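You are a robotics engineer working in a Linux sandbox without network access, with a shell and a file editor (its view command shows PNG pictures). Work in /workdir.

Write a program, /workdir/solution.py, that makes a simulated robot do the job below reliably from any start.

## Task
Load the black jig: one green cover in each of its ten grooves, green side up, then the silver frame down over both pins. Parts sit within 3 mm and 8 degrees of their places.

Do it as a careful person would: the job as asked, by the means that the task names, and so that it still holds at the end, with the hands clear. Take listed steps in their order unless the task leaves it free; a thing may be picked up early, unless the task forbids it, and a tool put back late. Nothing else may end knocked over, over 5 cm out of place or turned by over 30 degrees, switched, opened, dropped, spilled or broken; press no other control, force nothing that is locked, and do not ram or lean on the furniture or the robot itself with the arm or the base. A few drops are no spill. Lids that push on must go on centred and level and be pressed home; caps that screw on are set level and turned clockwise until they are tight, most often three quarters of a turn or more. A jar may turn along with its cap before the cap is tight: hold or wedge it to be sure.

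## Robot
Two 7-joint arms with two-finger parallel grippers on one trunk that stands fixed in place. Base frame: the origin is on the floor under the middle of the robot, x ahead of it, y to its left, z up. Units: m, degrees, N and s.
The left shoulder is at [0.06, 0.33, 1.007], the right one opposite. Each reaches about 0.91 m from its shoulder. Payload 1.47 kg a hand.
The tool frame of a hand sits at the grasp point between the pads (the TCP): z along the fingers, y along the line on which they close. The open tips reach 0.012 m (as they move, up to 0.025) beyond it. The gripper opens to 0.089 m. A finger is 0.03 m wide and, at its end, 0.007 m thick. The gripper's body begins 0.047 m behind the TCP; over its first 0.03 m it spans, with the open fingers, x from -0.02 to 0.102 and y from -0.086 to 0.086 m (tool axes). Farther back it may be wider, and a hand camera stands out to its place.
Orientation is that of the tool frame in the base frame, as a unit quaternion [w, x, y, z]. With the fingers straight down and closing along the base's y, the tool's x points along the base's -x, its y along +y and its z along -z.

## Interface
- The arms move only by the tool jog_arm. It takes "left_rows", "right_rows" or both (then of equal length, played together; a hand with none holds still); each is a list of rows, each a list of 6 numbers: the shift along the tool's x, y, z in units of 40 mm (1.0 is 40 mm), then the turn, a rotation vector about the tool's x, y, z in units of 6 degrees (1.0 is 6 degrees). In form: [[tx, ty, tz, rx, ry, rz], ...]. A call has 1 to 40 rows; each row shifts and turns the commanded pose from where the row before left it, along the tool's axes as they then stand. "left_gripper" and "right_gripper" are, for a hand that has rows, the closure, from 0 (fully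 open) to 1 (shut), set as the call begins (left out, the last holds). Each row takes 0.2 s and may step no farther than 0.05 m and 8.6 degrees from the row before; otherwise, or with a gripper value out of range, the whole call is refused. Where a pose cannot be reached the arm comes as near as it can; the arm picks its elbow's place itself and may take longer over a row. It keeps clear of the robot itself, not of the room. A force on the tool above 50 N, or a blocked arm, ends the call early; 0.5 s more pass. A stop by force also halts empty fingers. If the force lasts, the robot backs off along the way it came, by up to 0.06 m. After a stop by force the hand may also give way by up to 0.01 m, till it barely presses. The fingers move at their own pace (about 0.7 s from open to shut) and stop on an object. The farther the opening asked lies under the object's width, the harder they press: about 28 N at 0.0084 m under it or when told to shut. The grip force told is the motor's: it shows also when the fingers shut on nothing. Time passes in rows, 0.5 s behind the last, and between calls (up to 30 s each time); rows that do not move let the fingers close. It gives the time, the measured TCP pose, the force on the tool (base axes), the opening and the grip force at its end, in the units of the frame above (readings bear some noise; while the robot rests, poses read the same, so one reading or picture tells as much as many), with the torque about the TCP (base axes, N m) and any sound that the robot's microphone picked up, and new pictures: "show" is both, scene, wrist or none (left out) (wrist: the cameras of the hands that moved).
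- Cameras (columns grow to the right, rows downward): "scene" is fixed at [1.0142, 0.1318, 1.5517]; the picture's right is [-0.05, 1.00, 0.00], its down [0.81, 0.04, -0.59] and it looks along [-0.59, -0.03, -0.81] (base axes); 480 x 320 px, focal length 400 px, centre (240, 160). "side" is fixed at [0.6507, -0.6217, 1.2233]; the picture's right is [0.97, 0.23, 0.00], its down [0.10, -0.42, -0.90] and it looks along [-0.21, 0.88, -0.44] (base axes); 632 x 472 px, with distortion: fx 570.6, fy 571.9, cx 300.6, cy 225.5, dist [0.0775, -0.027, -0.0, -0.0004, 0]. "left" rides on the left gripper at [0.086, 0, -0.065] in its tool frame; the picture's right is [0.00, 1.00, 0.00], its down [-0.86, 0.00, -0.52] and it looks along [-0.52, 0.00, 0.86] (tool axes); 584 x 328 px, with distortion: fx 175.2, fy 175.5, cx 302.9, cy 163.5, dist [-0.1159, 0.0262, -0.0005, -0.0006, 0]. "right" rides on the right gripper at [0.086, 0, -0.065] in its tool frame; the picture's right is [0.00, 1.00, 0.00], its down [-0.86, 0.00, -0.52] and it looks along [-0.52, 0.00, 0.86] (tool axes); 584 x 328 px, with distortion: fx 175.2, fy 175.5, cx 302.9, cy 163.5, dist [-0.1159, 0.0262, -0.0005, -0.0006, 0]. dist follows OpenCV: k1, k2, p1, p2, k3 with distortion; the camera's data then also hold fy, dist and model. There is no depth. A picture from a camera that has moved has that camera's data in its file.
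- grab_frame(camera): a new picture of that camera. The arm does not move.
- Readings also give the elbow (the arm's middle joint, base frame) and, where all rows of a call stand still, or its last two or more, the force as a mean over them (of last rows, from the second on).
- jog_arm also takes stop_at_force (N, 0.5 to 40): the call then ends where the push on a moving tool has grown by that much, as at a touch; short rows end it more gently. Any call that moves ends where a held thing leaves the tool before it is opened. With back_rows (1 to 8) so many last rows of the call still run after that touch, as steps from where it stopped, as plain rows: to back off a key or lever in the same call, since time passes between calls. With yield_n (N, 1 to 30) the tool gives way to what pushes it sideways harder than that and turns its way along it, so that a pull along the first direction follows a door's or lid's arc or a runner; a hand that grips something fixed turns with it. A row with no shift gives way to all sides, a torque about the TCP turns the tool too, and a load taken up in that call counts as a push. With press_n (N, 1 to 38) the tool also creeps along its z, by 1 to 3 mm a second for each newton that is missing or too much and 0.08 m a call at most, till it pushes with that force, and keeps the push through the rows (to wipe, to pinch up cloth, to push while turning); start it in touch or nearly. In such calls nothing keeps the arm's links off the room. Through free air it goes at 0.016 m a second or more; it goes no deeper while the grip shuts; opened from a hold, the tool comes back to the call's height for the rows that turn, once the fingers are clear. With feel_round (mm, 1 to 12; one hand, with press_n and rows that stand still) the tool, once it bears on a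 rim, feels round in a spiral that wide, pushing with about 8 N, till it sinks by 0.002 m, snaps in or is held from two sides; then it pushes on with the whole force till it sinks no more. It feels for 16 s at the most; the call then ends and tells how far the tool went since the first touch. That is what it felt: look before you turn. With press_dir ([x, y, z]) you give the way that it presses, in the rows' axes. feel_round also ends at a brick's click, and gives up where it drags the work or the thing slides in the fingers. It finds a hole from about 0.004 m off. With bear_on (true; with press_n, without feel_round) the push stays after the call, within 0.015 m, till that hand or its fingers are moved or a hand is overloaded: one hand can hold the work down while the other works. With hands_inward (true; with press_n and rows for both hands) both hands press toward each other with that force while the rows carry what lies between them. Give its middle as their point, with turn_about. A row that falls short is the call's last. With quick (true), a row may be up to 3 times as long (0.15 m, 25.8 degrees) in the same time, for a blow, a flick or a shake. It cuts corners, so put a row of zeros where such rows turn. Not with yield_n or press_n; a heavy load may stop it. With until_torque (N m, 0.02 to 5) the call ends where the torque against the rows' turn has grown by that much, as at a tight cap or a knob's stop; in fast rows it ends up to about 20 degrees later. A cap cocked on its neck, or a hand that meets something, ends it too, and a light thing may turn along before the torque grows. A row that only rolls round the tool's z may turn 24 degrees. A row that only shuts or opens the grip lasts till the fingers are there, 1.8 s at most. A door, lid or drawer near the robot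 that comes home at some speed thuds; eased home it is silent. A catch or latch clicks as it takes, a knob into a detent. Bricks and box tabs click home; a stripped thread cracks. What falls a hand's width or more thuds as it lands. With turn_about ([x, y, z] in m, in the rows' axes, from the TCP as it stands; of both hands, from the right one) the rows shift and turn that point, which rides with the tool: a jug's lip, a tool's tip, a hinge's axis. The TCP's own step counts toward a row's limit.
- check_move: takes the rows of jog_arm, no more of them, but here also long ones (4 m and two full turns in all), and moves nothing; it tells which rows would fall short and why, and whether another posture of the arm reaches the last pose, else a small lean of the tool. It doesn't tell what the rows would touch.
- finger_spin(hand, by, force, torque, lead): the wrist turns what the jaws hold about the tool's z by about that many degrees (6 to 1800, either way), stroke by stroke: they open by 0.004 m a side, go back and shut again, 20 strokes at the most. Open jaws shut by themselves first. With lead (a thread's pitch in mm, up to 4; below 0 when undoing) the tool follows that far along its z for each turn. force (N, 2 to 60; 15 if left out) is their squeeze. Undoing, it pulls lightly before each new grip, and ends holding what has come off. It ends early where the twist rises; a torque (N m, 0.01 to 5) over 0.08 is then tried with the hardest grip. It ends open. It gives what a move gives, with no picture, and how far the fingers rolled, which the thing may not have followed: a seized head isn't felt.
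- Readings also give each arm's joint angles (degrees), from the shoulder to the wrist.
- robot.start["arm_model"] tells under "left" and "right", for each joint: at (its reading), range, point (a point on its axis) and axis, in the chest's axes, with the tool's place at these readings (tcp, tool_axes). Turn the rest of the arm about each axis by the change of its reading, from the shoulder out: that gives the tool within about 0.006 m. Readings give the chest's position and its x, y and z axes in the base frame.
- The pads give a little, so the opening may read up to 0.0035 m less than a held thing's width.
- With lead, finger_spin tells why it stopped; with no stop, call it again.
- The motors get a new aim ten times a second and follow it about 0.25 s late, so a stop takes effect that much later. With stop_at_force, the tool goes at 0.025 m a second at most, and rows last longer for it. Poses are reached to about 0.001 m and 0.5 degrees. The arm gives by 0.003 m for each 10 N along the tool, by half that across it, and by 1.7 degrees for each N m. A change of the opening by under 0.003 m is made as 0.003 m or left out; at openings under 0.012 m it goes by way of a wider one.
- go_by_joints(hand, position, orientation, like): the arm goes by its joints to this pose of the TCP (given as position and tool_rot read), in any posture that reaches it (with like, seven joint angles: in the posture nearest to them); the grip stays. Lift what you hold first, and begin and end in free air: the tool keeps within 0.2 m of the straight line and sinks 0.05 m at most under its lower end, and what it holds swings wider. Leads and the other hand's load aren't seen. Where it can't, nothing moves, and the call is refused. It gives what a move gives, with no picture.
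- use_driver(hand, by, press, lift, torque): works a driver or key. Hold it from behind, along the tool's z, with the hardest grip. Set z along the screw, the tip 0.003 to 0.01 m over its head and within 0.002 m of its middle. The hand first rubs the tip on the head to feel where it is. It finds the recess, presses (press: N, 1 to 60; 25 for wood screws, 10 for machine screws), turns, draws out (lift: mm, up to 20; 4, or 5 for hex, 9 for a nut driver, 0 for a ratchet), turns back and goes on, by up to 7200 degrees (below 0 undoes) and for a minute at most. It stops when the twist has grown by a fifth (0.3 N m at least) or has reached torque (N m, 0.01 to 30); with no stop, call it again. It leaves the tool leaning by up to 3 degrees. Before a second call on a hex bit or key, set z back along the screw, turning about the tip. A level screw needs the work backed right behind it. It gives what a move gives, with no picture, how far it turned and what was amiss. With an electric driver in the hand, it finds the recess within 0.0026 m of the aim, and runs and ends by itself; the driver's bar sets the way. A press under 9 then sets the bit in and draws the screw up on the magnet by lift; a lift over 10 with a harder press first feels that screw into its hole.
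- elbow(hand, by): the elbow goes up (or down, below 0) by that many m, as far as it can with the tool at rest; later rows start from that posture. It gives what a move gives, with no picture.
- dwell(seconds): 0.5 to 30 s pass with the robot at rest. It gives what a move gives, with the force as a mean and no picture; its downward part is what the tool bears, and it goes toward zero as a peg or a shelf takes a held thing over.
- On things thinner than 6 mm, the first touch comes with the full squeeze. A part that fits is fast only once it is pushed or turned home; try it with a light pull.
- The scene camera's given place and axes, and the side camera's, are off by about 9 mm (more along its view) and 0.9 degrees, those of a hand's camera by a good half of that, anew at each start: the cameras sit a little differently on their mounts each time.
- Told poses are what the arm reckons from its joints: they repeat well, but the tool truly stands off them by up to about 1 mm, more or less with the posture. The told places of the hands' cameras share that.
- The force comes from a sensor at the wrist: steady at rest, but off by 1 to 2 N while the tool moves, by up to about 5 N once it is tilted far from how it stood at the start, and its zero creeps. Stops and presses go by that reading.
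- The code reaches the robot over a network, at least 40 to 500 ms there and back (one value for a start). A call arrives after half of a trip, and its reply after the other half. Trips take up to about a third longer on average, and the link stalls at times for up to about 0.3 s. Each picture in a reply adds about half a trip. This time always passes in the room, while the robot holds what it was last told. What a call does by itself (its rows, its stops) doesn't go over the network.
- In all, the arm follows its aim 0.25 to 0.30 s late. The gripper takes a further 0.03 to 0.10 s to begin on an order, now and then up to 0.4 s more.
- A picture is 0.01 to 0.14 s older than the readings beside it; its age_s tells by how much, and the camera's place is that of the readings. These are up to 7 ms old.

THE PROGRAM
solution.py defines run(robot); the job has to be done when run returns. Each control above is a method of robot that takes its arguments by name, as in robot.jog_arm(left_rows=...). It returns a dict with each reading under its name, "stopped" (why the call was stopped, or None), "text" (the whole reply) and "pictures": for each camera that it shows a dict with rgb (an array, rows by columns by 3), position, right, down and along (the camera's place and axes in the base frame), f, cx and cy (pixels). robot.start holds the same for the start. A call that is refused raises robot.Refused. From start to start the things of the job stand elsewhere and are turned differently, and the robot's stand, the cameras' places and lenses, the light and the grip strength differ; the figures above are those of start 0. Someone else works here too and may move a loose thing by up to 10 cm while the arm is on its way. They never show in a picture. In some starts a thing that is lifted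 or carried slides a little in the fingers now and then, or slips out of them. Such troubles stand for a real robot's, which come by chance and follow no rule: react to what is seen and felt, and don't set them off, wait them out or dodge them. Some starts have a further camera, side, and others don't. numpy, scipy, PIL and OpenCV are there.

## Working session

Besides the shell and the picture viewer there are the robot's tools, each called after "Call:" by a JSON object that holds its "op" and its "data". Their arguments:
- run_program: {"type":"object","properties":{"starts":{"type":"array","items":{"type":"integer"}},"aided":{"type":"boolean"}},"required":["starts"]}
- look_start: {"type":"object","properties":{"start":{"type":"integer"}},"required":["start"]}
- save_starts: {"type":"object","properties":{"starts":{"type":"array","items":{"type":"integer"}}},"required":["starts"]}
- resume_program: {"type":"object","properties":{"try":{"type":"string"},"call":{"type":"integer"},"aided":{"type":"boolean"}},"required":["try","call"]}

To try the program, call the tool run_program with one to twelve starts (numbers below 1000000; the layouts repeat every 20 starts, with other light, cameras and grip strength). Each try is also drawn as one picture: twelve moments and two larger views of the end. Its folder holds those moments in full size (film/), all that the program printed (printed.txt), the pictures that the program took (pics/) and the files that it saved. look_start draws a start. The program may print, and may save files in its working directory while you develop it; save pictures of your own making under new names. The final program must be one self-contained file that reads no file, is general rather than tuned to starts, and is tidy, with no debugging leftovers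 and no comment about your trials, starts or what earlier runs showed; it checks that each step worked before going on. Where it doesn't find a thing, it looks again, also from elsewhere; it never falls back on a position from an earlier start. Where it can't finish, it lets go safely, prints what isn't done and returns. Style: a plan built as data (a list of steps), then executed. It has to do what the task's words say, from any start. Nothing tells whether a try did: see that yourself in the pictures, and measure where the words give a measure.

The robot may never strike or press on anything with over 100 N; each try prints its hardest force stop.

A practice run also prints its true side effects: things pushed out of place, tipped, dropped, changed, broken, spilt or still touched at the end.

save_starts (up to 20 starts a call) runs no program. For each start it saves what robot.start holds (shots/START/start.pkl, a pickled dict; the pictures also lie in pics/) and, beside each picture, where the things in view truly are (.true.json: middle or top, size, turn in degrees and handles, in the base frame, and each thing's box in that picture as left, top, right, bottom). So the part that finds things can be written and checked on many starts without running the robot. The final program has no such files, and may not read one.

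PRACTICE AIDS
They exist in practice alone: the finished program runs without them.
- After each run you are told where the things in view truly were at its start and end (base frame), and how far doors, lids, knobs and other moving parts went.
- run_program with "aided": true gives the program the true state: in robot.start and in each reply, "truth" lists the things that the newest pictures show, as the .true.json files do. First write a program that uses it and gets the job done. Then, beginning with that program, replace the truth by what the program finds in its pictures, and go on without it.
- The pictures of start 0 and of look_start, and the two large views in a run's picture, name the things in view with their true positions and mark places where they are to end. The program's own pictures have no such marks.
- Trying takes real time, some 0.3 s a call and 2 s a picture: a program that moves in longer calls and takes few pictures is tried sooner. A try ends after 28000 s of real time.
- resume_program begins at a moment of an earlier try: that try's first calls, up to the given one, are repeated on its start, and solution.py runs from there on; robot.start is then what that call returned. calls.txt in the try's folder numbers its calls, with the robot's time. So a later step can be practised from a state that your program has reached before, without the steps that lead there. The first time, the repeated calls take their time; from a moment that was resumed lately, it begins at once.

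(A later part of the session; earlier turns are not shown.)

View /workdir/m.png

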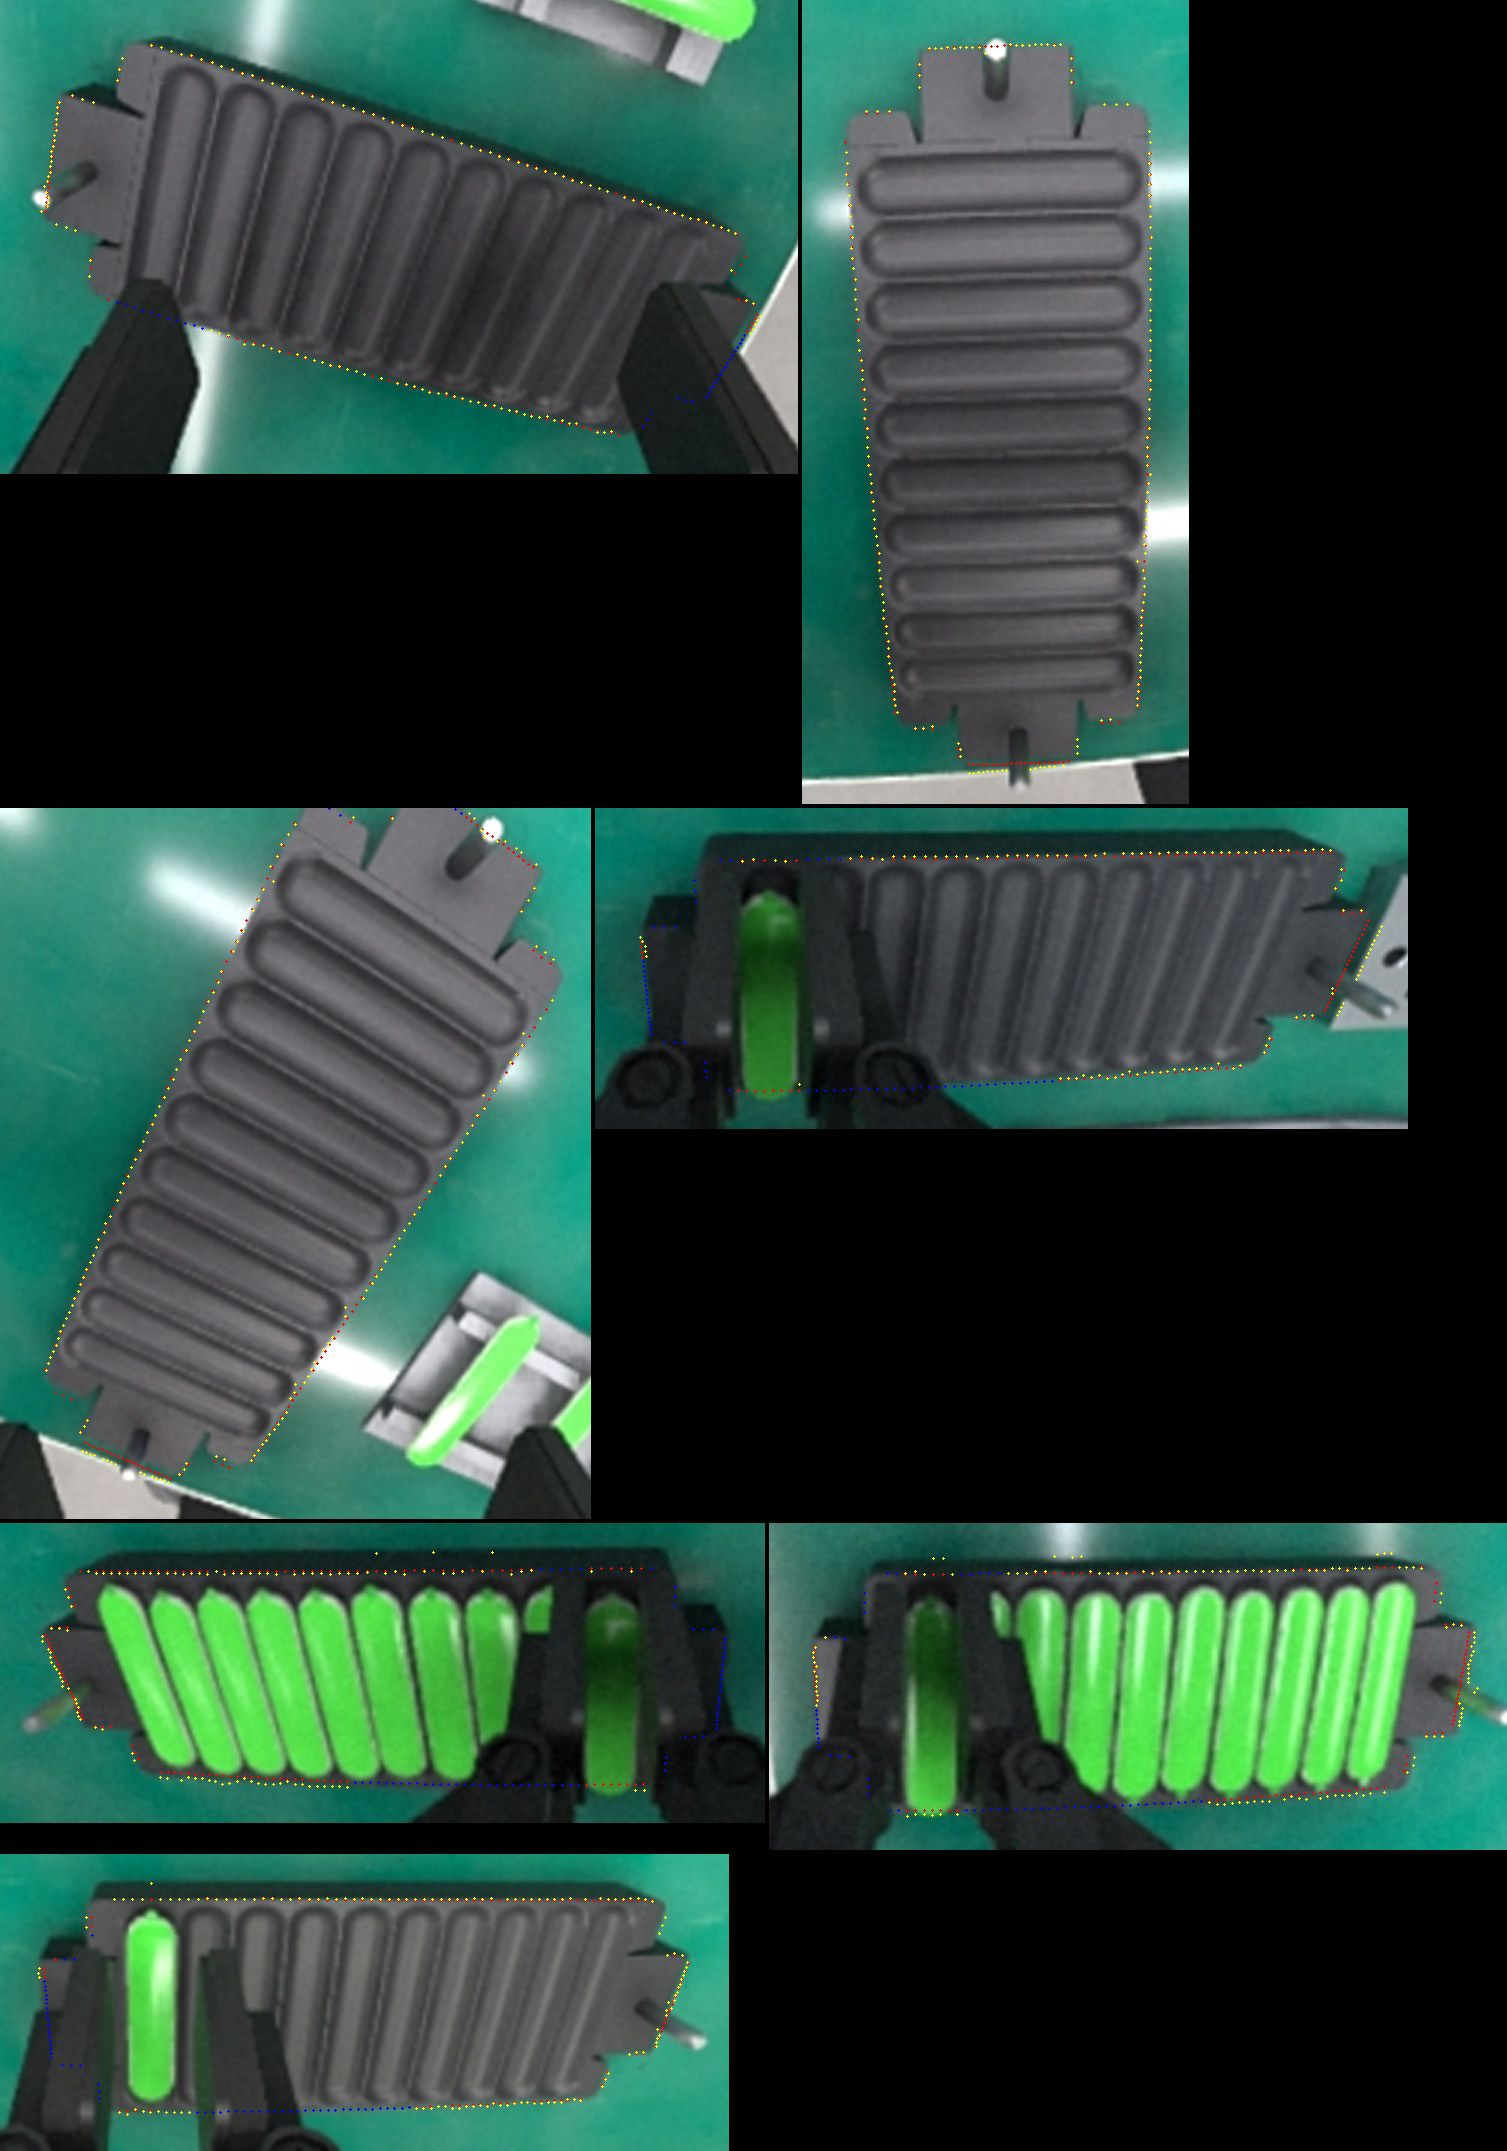

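```bash
cd /workdir; ls; cat build.sh; wc -l src/*.py; cat src/a_geometry.py src/b_vision.py
```

```text
__pycache__
ba0.py
body.py
build.sh
cam0.py
clean.py
dbg.py
lib0.py
m.png
m_hand.png
m_scene.png
mont.py
pics
runs
shots
solution.py
src
start0
summ.py
t_col.py
t_route.py
t_sc.py
t_vis.py
tr.sh
#!/bin/bash
cd /workdir
cat src/a_geometry.py src/b_vision.py src/c_hands.py src/d_routes.py src/e_job.py > clean.py
if [ "$1" = clean ]; then cp clean.py solution.py; else cat clean.py src/z_debug.py > solution.py; fi
python -m py_compile solution.py && wc -l solution.py
  141 src/a_geometry.py
  352 src/b_vision.py
  129 src/c_hands.py
   40 src/d_routes.py
  374 src/e_job.py
   65 src/z_debug.py
 1101 total
"""Load the black jig: a green cover into each of its ten grooves, then the frame over both pins.

Everything is found with the hand cameras, by fitting the outlines of the parts to the pictures.
Poses are 4 x 4 matrices, lengths are in metres and angles in degrees.
"""
import itertools
from collections import namedtuple

import cv2
import numpy as np
from scipy.spatial.transform import Rotation

MM = 0.001

# Heights. Each hand feels for the bench and then reckons it to be at BENCH.
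BENCH = 0.760
RAIL_TOP = BENCH + 12 * MM
JIG_TOP = BENCH + 15 * MM
COVER_SEAT = BENCH + 13 * MM
FRAME_SEAT = BENCH + 18 * MM
PIN_TOP = BENCH + 35 * MM
CLEAR = PIN_TOP + 7 * MM

# The parts. A part's pose is that of the middle of its underside, with x along its length.
GROOVES = 10
GROOVE_PITCH = 14.8 * MM
COVER_LENGTH, COVER_WIDTH, COVER_HEIGHT = 62 * MM, 13.2 * MM, 5 * MM
FRAME_WIDTH, FRAME_HEIGHT, FRAME_END_BAR = 56 * MM, 8 * MM, 20 * MM
PIN_PLACE = 88 * MM

# The robot.
FULL_OPENING = 0.0888
FINGER_HALF_WIDTH = 15 * MM
WRIST_BEHIND, WRIST_ASIDE = 0.247, 0.076
EASY_STRETCH, FULL_STRETCH = 0.620, 0.641
WRIST_TURN = 140


class Trouble(Exception):
    """A step did not work out."""


# ---------------------------------------------------------------- geometry

def rigid(shift=(0, 0, 0), turn=(0, 0, 0)):
    pose = np.eye(4)
    pose[:3, :3] = Rotation.from_rotvec(turn, degrees=True).as_matrix()
    pose[:3, 3] = shift
    return pose


def level(x, y, z, yaw):
    return rigid((x, y, z), (0, 0, yaw))


def inverse(pose):
    return np.linalg.inv(pose)


def moved(pose, points):
    return np.asarray(points, float) @ pose[:3, :3].T + pose[:3, 3]


def shifted(pose, shift):
    return rigid(shift) @ pose


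def at_height(pose, z):
    return shifted(pose, (0, 0, z - pose[2, 3]))


def heading(pose):
    """The direction that the pose's x has, or had before a lean about its y."""
    side = pose[:2, 1] * np.sign(pose[2, 2])
    return np.degrees(np.arctan2(-side[0], side[1]))


def wrapped(angle, period=360):
    return (angle + period / 2) % period - period / 2


def tilt(pose):
    return np.degrees(np.arccos(min(1.0, abs(pose[2, 2]))))


def twisted(pose, twist):
    """The pose after a shift (mm) and a turn (degrees) in its own axes."""
    return pose @ rigid(twist[:3] * MM, twist[3:])


def twist_between(first, second):
    step = inverse(first) @ second
    return np.r_[step[:3, 3] / MM, Rotation.from_matrix(step[:3, :3]).as_rotvec(degrees=True)]


def is_near(first, second, distance, angle):
    twist = twist_between(first, second)
    return np.linalg.norm(twist[:3]) * MM <= distance and np.linalg.norm(twist[3:]) <= angle


def apart(first, second):
    """The distance between two poses, seen from above."""
    return np.linalg.norm(first[:2, 3] - second[:2, 3])


def both_ways(pose):
    return [pose, pose @ rigid(turn=(0, 0, 180))]


def turned_like(pose, other):
    return max(both_ways(pose), key=lambda way: way[:3, 0] @ other[:3, 0])


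def box(xs, ys, zs):
    return np.array(list(itertools.product(xs, ys, zs)), float)


def tip_reach(opening):
    """How far the fingertips stand beyond the TCP: the fingers swing on links."""
    link = 55 * MM
    return 25.5 * MM - link + np.sqrt(link ** 2 - (opening / 2 - 9 * MM) ** 2)


def tool_for(corner, lean, opening):
    """The tool pose that has the fingertips' lower corner at a pose whose x points to the camera.

    A lean raises the camera.
    """
    return (corner @ rigid(turn=(180, 0, 0)) @ rigid(turn=(0, lean, 0))
            @ rigid((FINGER_HALF_WIDTH, 0, -tip_reach(opening))))


def tip_corners(opening):
    outer = opening / 2 + 7 * MM
    return box((-FINGER_HALF_WIDTH, FINGER_HALF_WIDTH), (-outer, outer), (tip_reach(opening),))


def groove_pose(jig, number):
    return jig @ level((number - (GROOVES - 1) / 2) * GROOVE_PITCH, 0, COVER_SEAT - BENCH, 90)


# ---------------------------------------------------------------- the parts' looks

# Pictures are scaled so that the bench's green has this brightness.
BENCH_BRIGHTNESS = 120


def ramp(value, none, full):
    return np.clip((value - none) / (full - none), 0, 1)


def cover_coloured(rgb):
    red, green, blue = np.moveaxis(rgb, -1, 0)
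    return ramp(2 * (green - np.maximum(red, blue)) / (green + BENCH_BRIGHTNESS), 0.26, 0.42)


def bench_coloured(rgb):
    red, green, blue = np.moveaxis(rgb + 4.0, -1, 0)
    return ramp(red / green, 0.82, 0.62) * ramp(blue / green, 1.25, 1.1) * (1 - cover_coloured(rgb))


def jig_coloured(rgb):
    dark = ramp(rgb[..., 1] / BENCH_BRIGHTNESS, 1.0, 0.8)
    return np.maximum(dark * (1 - bench_coloured(rgb)), cover_coloured(rgb))


def frame_coloured(rgb):
    bright = ramp(rgb[..., 1] / BENCH_BRIGHTNESS, 0.55, 0.8)
    return bright * (1 - bench_coloured(rgb)) * (1 - cover_coloured(rgb))


def jig_contrast(rgb):
    """High on the jig's top; low on the bench, on the walls that mirror it, and in glare."""
    return np.minimum(rgb @ (1.0, -0.6, 0.0), 0.8 * (BENCH_BRIGHTNESS - rgb[..., 1]))


def frame_contrast(rgb):
    return rgb @ (0.8, -0.6, 0.4)


def cover_contrast(rgb):
    return rgb @ (0.0, 1.0, -1.0)


def edge(start, end, spacing=2.5):
    """Samples (x, y, normal x, normal y) along an edge given in mm; the part lies to its left."""
    start, end = np.array(start, float), np.array(end, float)
    length = np.linalg.norm(end - start)
    count = max(2, round(length / spacing))
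    along = (np.arange(count)[:, None] + 0.5) / count
    dx, dy = (end - start) / length
    return np.c_[(start + along * (end - start)) * MM, np.tile((dy, -dx), (count, 1))]


def arc(centre_x, radius, angles):
    """Samples on a circle about a point of the x axis, in mm; a negative radius makes a hole."""
    normals = np.c_[np.cos(np.radians(angles)), np.sin(np.radians(angles))]
    return np.c_[((centre_x, 0) + abs(radius) * normals) * MM, np.sign(radius) * normals]


def mirrored(*quarter):
    return np.vstack([np.vstack(quarter) * (x, y, x, y) for x in (1, -1) for y in (1, -1)])


class Shape:
    """What a part looks like.

    outline: edge samples at the given height; contrast: a measure of pixels that falls outward
    across them; slabs: half lengths and half widths in mm that add to (+1) or cut (-1) its plan;
    coloured: tells how well pixels fit the part.
    """

    def __init__(self, name, outline, height, contrast, slabs, coloured):
        self.name, self.outline, self.height = name, outline, height
        self.contrast, self.slabs, self.coloured = contrast, slabs, coloured
        self.half_length, self.half_width, _ = np.max(slabs, axis=0) * MM


JIG = Shape("jig",
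            mirrored(edge((79, 36), (0, 36)), edge((84, 24), (84, 32)),
                     edge((96, 18), (88, 18)), edge((98, 0), (98, 16), 1.5)),
            JIG_TOP - BENCH, jig_contrast, ((84, 36, 1), (98, 18, 1)), jig_coloured)
FRAME = Shape("frame",
              mirrored(edge((96, 28), (0, 28)), edge((98, 0), (98, 26)), edge((0, 16), (76, 16)),
                       edge((78, 14), (78, 0)), arc(88, -3.7, range(15, 180, 30))),
              FRAME_HEIGHT, frame_contrast, ((98, 28, 1), (78, 16, -1)), frame_coloured)
COVER = Shape("cover",
              mirrored(edge((23.5, 6.25), (0, 6.25)), arc(23.9, 6.2, (22, 36, 50, 70))),
              3.5 * MM, cover_contrast, ((31, 6.5, 1),), cover_coloured)


# ---------------------------------------------------------------- pictures

class Lens:
    """A hand camera: its lens and its pose in the tool frame."""

    def __init__(self, picture, tool):
        self.focal = np.array([picture["f"], picture.get("fy", picture["f"])])
        self.centre = np.array([picture["cx"], picture["cy"]])
        self.distortion = picture.get("dist", (0, 0, 0, 0, 0))
        axes = np.array([picture["right"], picture["down"], picture["along"]]).T
        camera = rigid(picture["position"], Rotation.from_matrix(axes).as_rotvec(degrees=True))
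        self.mount = inverse(tool) @ camera

    def project(self, points):
        """Pixels of points given in the tool frame."""
        local = moved(inverse(self.mount), points)
        depth = np.maximum(local[..., 2], np.hypot(local[..., 0], local[..., 1]) / 3 + 1e-6)
        x, y = local[..., 0] / depth, local[..., 1] / depth
        k1, k2, p1, p2, k3 = self.distortion
        r2 = x * x + y * y
        scale = 1 + r2 * (k1 + r2 * (k2 + r2 * k3))
        bent = np.stack([x * scale + 2 * p1 * x * y + p2 * (r2 + 2 * x * x),
                         y * scale + p1 * (r2 + 2 * y * y) + 2 * p2 * x * y], -1)
        return self.centre + self.focal * bent


class View:
    """One picture of a hand camera, with the tool pose that it was taken from."""

    def __init__(self, rgb, lens, tool, opening):
        rgb = np.asarray(rgb, np.float32)
        bench = rgb[..., 1][bench_coloured(rgb) > 0.9]
        self.rgb = rgb * np.float32(BENCH_BRIGHTNESS / np.median(bench) if bench.size else 1)
        self.lens, self.tool, self.opening = lens, tool, opening
        self.hidden = np.zeros(self.rgb.shape[:2], np.uint8)
        self.hide_gripper()

    @property
    def eye(self):
        return (self.tool @ self.lens.mount)[:3, 3]

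    def hide(self, corners):
        """Mark what a convex body (corners in the tool frame) hides."""
        outline = np.array([a + (b - a) * t for a, b in itertools.combinations(corners, 2)
                            for t in np.linspace(0, 1, 5)])
        hull = cv2.convexHull(np.round(self.lens.project(outline)).astype(np.int32))
        cv2.fillConvexPoly(self.hidden, hull, 1)

    def hide_gripper(self):
        inner, tip = self.opening / 2 / MM, tip_reach(self.opening) / MM
        pad = box((-16, 16), (inner + 0.3, inner + 9), (tip + 1, tip - 12))
        finger = box((-16, 16), (inner + 0.3, inner + 14), (tip - 12, tip - 42))
        links = np.vstack([box((-18, 18), (inner + 2, inner + 26), (tip - 40, tip - 62)),
                           box((-18, 18), (inner / 2 + 6, inner / 2 + 52), (-66,))])
        for side in (1, -1):
            for body in (pad, finger, links):
                self.hide(body * (MM, side * MM, MM))
        self.hide(box((-20, 34), (-48, 48), (-52, -70)) * MM)

    def hide_held(self, shape, pose):
        """Mark what a part in the hand hides."""
        x, y = shape.half_length + 3 * MM, shape.half_width + 2 * MM
        self.hide(moved(inverse(self.tool) @ pose, box((-x, x), (-y, y), (0, shape.height + MM))))

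    def project(self, points):
        return self.lens.project(moved(inverse(self.tool), points))

    def shows(self, points, pixels, slant=68):
        """Which points are in the picture, not hidden and not seen too flat."""
        rows, columns = self.hidden.shape
        u, v = np.moveaxis(np.round(pixels).astype(int), -1, 0)
        inside = (u > 2) & (u < columns - 3) & (v > 2) & (v < rows - 3)
        free = self.hidden[np.clip(v, 0, rows - 1), np.clip(u, 0, columns - 1)] == 0
        sight = self.eye - points
        steep = np.hypot(sight[..., 0], sight[..., 1]) < np.tan(np.radians(slant)) * sight[..., 2]
        return inside & free & steep

    def sample(self, pixels):
        u, v = np.moveaxis(pixels.astype(np.float32), -1, 0)
        return cv2.remap(self.rgb, u, v, cv2.INTER_CUBIC, borderMode=cv2.BORDER_REPLICATE).clip(0, 255)


class Plan:
    """A picture laid onto a level plane: rows run along the plane's y, columns along its x."""

    def __init__(self, view, origin, half_x, half_y, cell):
        xs, ys = (np.arange(-half, half + cell / 2, cell) for half in (half_x, half_y))
        self.origin, self.cell = origin, cell
        self.points = moved(origin, np.stack(np.broadcast_arrays(xs, ys[:, None], 0.0), -1))
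        pixels = view.project(self.points)
        self.seen, self.rgb = view.shows(self.points, pixels, 62), view.sample(pixels)

    def footprint(self, shape, pose, margin=0.0):
        x, y, _ = np.moveaxis(moved(inverse(pose), self.points), -1, 0)
        return slab_mask(shape, x, y, margin)


def slab_mask(shape, x, y, margin=0.0):
    mask = np.zeros(np.broadcast(x, y).shape, bool)
    for half_length, half_width, sign in shape.slabs:
        grown = sign * margin
        mask[(abs(x) <= half_length * MM + grown) & (abs(y) <= half_width * MM + grown)] = sign > 0
    return mask


def matches(plan, shape, count, least, z):
    """The poses at which a shape fits the colours of a plan best."""
    signal = ((2 * shape.coloured(plan.rgb) - 1) * plan.seen).astype(np.float32)
    rim = min(12 * MM, shape.half_width)
    reach = round((shape.half_length + 2 * rim) / plan.cell)
    steps = np.arange(-reach, reach + 1) * plan.cell
    best, best_yaw = np.full(signal.shape, -np.inf), np.zeros(signal.shape)
    for yaw in range(0, 180, 3):
        cos, sin = np.cos(np.radians(yaw)), np.sin(np.radians(yaw))
        x, y = cos * steps + sin * steps[:, None], cos * steps[:, None] - sin * steps
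        inside = slab_mask(shape, x, y)
        around = slab_mask(shape, x, y, rim) & ~inside
        ends = around & (abs(x) > 0.75 * shape.half_length)
        kernel = inside / inside.sum() - 0.7 * around / around.sum() - 0.3 * ends / ends.sum()
        score = cv2.filter2D(signal, -1, kernel.astype(np.float32) / 2, borderType=cv2.BORDER_CONSTANT)
        best_yaw[score > best] = yaw
        best = np.maximum(best, score)
    found = []
    while len(found) < count and best.max() >= least:
        cell = np.unravel_index(np.argmax(best), best.shape)
        found.append(level(*plan.points[cell][:2], z, heading(plan.origin) + best_yaw[cell]))
        best[plan.footprint(shape, found[-1], shape.half_width / 2 + 2 * MM)] = -np.inf
    return found


# ---------------------------------------------------------------- fitting outlines

# Which outline samples a view shows, at which of them an edge was found, and where it was found.
Edges = namedtuple("Edges", "view shown found points pixels normals")

# How far a fit may go from its guess: shifts in mm and turns in degrees, in the part's axes.
LYING = (30, 30, 0.01, 0.01, 0.01, 20)
LYING_ANY_HEIGHT = (30, 30, 10, 0.01, 0.01, 20)
ANYHOW = (10, 10, 5, 6, 6, 6)
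MOUNT_PLAY = (4, 4, 4, 0.3, 0.3, 0.3)


def find_edges(view, shape, pose, radius):
    """Look for the outline of a part within so many pixels of where its pose puts it."""
    count = len(shape.outline)
    points = np.c_[shape.outline[:, :2], np.full(count, shape.height)]
    tangents = np.c_[-shape.outline[:, 3], shape.outline[:, 2], np.zeros(count)]
    world = moved(pose, points)
    pixels = view.project(world)
    run = view.project(moved(pose, points + 0.1 * MM * tangents)) - pixels
    normals = np.c_[-run[:, 1], run[:, 0]] / (np.linalg.norm(run, axis=1, keepdims=True) + 1e-12)
    steps = np.arange(-radius - 1, radius + 1.01, 0.25)
    profile = shape.contrast(view.sample(pixels[:, None] + steps[:, None] * normals[:, None]))
    fall, steps = profile[:, :-6] - profile[:, 6:], steps[3:-3]
    peak = np.argmax(fall * np.exp(-0.5 * (steps / radius) ** 2), axis=1).clip(1, len(steps) - 2)
    before, top, after = (fall[np.arange(count), peak + k] for k in (-1, 0, 1))
    offset = steps[peak] + 0.125 * (before - after) / np.minimum(before - 2 * top + after, -1e-6)
    shown = view.shows(world, pixels)
    found = shown & (top > 7) & (top >= before) & (top >= after)
    pixels = pixels + offset[:, None] * normals
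    return Edges(view, shown, found, points[found], pixels[found], normals[found])


def edge_errors(edges, pose):
    """Misfits in pixels, and their slopes for a twist of the part and one of the camera."""
    view = edges.view
    world = moved(pose, edges.points)
    pixels = view.project(world)
    errors = np.sum((pixels - edges.pixels) * edges.normals, axis=1)
    slopes = np.stack([np.sum((view.project(world + axis * 1e-5) - pixels) * edges.normals, axis=1)
                       for axis in np.eye(3)], axis=1) / 1e-5

    def twist_slopes(frame):
        local = slopes @ frame[:3, :3]
        return np.c_[local * MM, np.radians(np.cross(moved(inverse(frame), world), local))]

    return errors, twist_slopes(pose), -twist_slopes(view.tool @ view.lens.mount)


def robust_step(errors, slopes, so_far, freedom, scale):
    """One step of least squares that gives little weight to stray edges."""
    weights = 1 / (1 + (errors / scale) ** 2)
    stiffness = 1 / np.square(freedom)
    return -np.linalg.solve(slopes.T @ (weights[:, None] * slopes) + np.diag(stiffness),
                            slopes.T @ (weights * errors) + stiffness * so_far)


# support: the share of the visible outline that lies on edges; shown: the share that is visible.
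# Each is counted for the part's sides and for its ends, and the worse one is kept.
Fit = namedtuple("Fit", "pose support shown")


def judged(shape, sightings, pose):
    shown = np.array([edges.shown for edges in sightings])
    hits = np.array([edges.found for edges in sightings])
    hits[hits] = np.concatenate([abs(edge_errors(edges, pose)[0]) < 0.8 for edges in sightings])
    ends = abs(shape.outline[:, 2]) > 0.6
    support = min(hits[:, group].sum() / max(1, shown[:, group].sum()) for group in (ends, ~ends))
    return Fit(pose, support, min(shown.any(axis=0)[group].mean() for group in (ends, ~ends)))


def fit(views, shape, guess, freedom=LYING, radius=6):
    """The pose near a guess at which a part's outline lies on the edges in the pictures."""
    pose = guess
    for reach in [radius] + [r for r in (10, 7, 5, 4, 3) if r < radius] + [2, 2]:
        sightings = [find_edges(view, shape, pose, reach) for view in views]
        for _ in range(3):
            terms = [edge_errors(edges, pose) for edges in sightings]
            errors, slopes = (np.concatenate([term[k] for term in terms]) for k in (0, 1))
            so_far = twist_between(guess, pose)
            pose = twisted(pose, robust_step(errors, slopes, so_far, freedom, 0.25 * reach))
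    return judged(shape, sightings, pose)


def is_sure(found, support=0.45, shown=0.3):
    return found.support >= support and found.shown >= shown


def colour_share(view, shape, pose):
    """The share of a part's visible top that has the part's colour."""
    plan = Plan(view, pose @ rigid((0, 0, shape.height)), shape.half_length, shape.half_width, MM)
    top = plan.seen & plan.footprint(shape, pose, -2 * MM)
    return shape.coloured(plan.rgb)[top].sum() / max(1, top.sum())


def search(view, shape, around, half_size, z=BENCH):
    """The pose of the jig or the frame anywhere near a place, or None."""
    plan = Plan(view, at_height(around, z + shape.height), *half_size, 2 * MM)
    for guess in matches(plan, shape, 4, 0.4, z):
        found = fit([view], shape, guess, LYING_ANY_HEIGHT)
        if (is_sure(found, 0.45, 0.45) and abs(found.pose[2, 3] - z) < 18 * MM
                and colour_share(view, shape, found.pose) > 0.85):
            return found.pose
    return None


def search_covers(view, around, half_size, taken):
    """The poses of the covers near a place, leaving out those at the taken poses."""
    plan = Plan(view, at_height(around, RAIL_TOP + COVER.height), *half_size, 1.5 * MM)
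    for pose in taken:
        plan.rgb[plan.footprint(COVER, pose, 3 * MM)] = 0
    fits = [fit([view], COVER, guess, LYING, 4) for guess in matches(plan, COVER, 14, 0.5, RAIL_TOP)]
    return [found.pose for found in fits if is_sure(found, 0.3, 0.7)]


def calibrate_mount(lens, shape, seen):
    """Solve for the camera's pose on the tool from a part that lies on the bench.

    seen holds views from several sides, each with the pose that fits it alone.
    Returns the misfit of the worst view in pixels.
    """
    told, guess = lens.mount, at_height(seen[0][1], BENCH)
    sightings = [find_edges(view, shape, pose, 2) for view, pose in seen]
    pose = guess
    for scale in (8, 4, 2, 1, 0.5, 0.5, 0.5):
        terms = [edge_errors(edges, pose) for edges in sightings]
        errors, by_part, by_camera = (np.concatenate([term[k] for term in terms]) for k in range(3))
        so_far = np.r_[twist_between(guess, pose), twist_between(told, lens.mount)]
        step = robust_step(errors, np.c_[by_part, by_camera], so_far, LYING + MOUNT_PLAY, scale)
        pose, lens.mount = twisted(pose, step[:6]), twisted(lens.mount, step[6:])
    return max(np.median(abs(edge_errors(edges, pose)[0])) for edges in sightings)
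```

```bash
cd /workdir; cat src/c_hands.py src/d_routes.py
```

```text
# ---------------------------------------------------------------- the hands

STILL = [0.0] * 6
ROW_UNITS = (40, 40, 40, 6, 6, 6)
MOST_ROWS = 40


class Hand:
    """One arm with its gripper and its camera."""

    def __init__(self, robot, name):
        self.robot, self.name, self.reply = robot, name, robot.start
        model = robot.start["arm_model"][name]
        self.shoulder = np.add(robot.start["chest position"], model["point"][1])
        self.wrist_sense = np.sign(model["axis"][6][2])
        self.height_error = 0.0
        self.lens = Lens(robot.start["pictures"][name], self.pose)
        self.told_mount = self.lens.mount

    def reading(self, name):
        return self.reply[f"{self.name}_{name}"]

    @property
    def pose(self):
        w, x, y, z = self.reading("tool_rot")
        return rigid(np.subtract(self.reading("position"), (0, 0, self.height_error)),
                     Rotation.from_quat((x, y, z, w)).as_rotvec(degrees=True))

    @property
    def opening(self):
        return self.reading("gripper_width")

    @property
    def tip_height(self):
        return moved(self.pose, tip_corners(self.opening))[:, 2].reshape(2, 2).mean(axis=1).min()

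    def outward(self, tool):
        dx, dy = tool[:2, 3] - self.shoulder[:2]
        return np.degrees(np.arctan2(dy, dx))

    def wrist_of(self, tool):
        return moved(tool, (0, 0, -WRIST_BEHIND)) - self.shoulder

    def stretch(self, tool):
        x, y, z = self.wrist_of(tool)
        return np.hypot(np.hypot(x, y) - WRIST_ASIDE, z)

    def strain(self, tool):
        """How awkward a tool pose is: near 0 when easy, infinite when out of reach."""
        stretch = (self.stretch(tool) - EASY_STRETCH) / (FULL_STRETCH - EASY_STRETCH)
        twist = abs(wrapped(heading(tool) - self.outward(tool))) / WRIST_TURN
        return np.inf if max(stretch, twist) > 1 else 2 * max(0.0, stretch) + twist ** 2

    def within_reach(self, tool):
        """The pose, drawn level toward the shoulder as far as easy reach needs."""
        inward = -self.wrist_of(tool) * (1, 1, 0)
        while self.stretch(tool) > EASY_STRETCH:
            tool = shifted(tool, inward / 200)
        return tool

    def rows_to(self, target, stride):
        """A straight line to a pose; the hand swings round on the side that its wrist allows."""
        start = self.pose
        wrist, outward = self.wrist_sense * self.reading("joint angles")[6], self.outward(target)
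        swing = outward + wrapped(heading(target) - outward) - wrist - wrapped(heading(start) - wrist)
        lean = twist_between(rigid(turn=(0, 0, swing)) @ start, target)[3:]
        shift = target[:3, 3] - start[:3, 3]
        count = 1 + int(max(np.linalg.norm(shift) / stride, (abs(swing) + np.linalg.norm(lean)) / 7))
        path = []
        for share in np.linspace(0, 1, count + 1):
            path.append(rigid(turn=(0, 0, share * swing)) @ start @ rigid(turn=share * lean))
            path[-1][:3, 3] = start[:3, 3] + share * shift
        return [(twist_between(*pair) / ROW_UNITS).tolist() for pair in zip(path, path[1:])]

    def play(self, rows, **options):
        """Returns why the rows were stopped, or None."""
        for first in range(0, len(rows), MOST_ROWS):
            part = {f"{self.name}_rows": rows[first:first + MOST_ROWS]}
            self.reply = self.robot.jog_arm(**part, **options)
            if self.reply["stopped"]:
                return self.reply["stopped"]
        return None

    def move(self, target, stride=30 * MM):
        """Go to a pose through free air."""
        for _ in range(3):
            stopped = self.play(self.rows_to(target, stride) + [STILL])
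            if stopped:
                raise Trouble(f"the {self.name} hand was stopped ({stopped})")
            if is_near(self.pose, target, 4 * MM, 2):
                return
        raise Trouble(f"the {self.name} hand did not get where it was sent")

    def settle(self, target):
        """Take out what is left of the error near a pose."""
        for _ in range(5):
            if is_near(self.pose, target, 0.45 * MM, 0.4):
                return
            self.move(target)

    def feel_toward(self, target, stride=3 * MM, force=2.5):
        """Go slowly toward a pose. Returns whether a touch ended the way."""
        return bool(self.play(self.rows_to(target, stride) + [STILL], stop_at_force=force))

    def rise(self, by):
        if by > 0:
            self.move(shifted(self.pose, (0, 0, by)), 12 * MM)

    def open_to(self, opening):
        closure = float(np.clip(1 - opening / FULL_OPENING, 0, 1))
        self.play([STILL] * 4, **{f"{self.name}_gripper": closure})

    def look(self):
        self.play([STILL], show="wrist")
        return View(self.reply["pictures"][self.name]["rgb"], self.lens, self.pose, self.opening)

    def look_at(self, place, stance):
        """Look at a place with the fingers open."""
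        if self.opening < FULL_OPENING - 3 * MM:
            self.open_to(FULL_OPENING)
        tips = level(*place[:2, 3], CLEAR + stance.height, stance.yaw) @ rigid((-stance.back, 0, 0))
        self.move(self.within_reach(tool_for(tips, stance.lean, FULL_OPENING)), 40 * MM)
        return self.look()


# Where the fingertips stand for a look: so far before the place, and so far above all the parts.
Stance = namedtuple("Stance", "yaw lean back height")


# ---------------------------------------------------------------- grips and routes

# tool: the tool's pose in the part's frame; width: what the fingers close on; approach and release:
# their openings before and after; cost: how much less the grip is liked than the best one.
Grip = namedtuple("Grip", "tool width approach release cost")
Route = namedtuple("Route", "cost hand grip start end")


def cover_grips(beside_pin):
    """Grips across a cover. For a groove beside a pin, the fingers keep off the middle."""
    grips = []
    for rank, lean in enumerate((12, 18, 24, 30, 36)):
        ahead = max(10, 4.5 + 17 * np.tan(np.radians(lean))) if beside_pin else -6
        tool = tool_for(rigid((ahead * MM, 0, 0.2 * MM)), lean, COVER_WIDTH)
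        grips.append(Grip(tool, COVER_WIDTH, 24 * MM, 17.8 * MM, 0.4 * rank))
    return grips


def frame_grips():
    """Grips across the frame's middle and, for a longer reach, on one of its end bars."""
    grips = []
    for rank, lean in enumerate((0, 10, 20)):
        corner = rigid((-FINGER_HALF_WIDTH * (1 - lean / 30), 0, 2 * MM))
        grips.append(Grip(tool_for(corner, lean, FRAME_WIDTH), FRAME_WIDTH, 72 * MM, 66 * MM, 0.3 * rank))
    for (rank, lean), end in itertools.product(enumerate((20, 28, 36)), (1, -1)):
        corner = level(end * PIN_PLACE, 0, 1.7 * MM, 90) @ rigid((-7 * MM, 0, 0))
        tool = tool_for(corner, lean, FRAME_END_BAR)
        grips.append(Grip(tool, FRAME_END_BAR, 30 * MM, 27 * MM, 2.5 + 0.4 * rank))
    return grips


def best_route(hands, grips, source, goal):
    """The easiest way for one hand to take a part from a pose to another one, or None."""
    routes = [Route(grip.cost + hand.strain(start @ grip.tool) + hand.strain(end @ grip.tool),
                    hand, grip, start, end)
              for hand, grip, start, end in itertools.product(hands, grips, both_ways(source), both_ways(goal))]
    best = min(routes, key=lambda route: route.cost)
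    return best if np.isfinite(best.cost) else None
```

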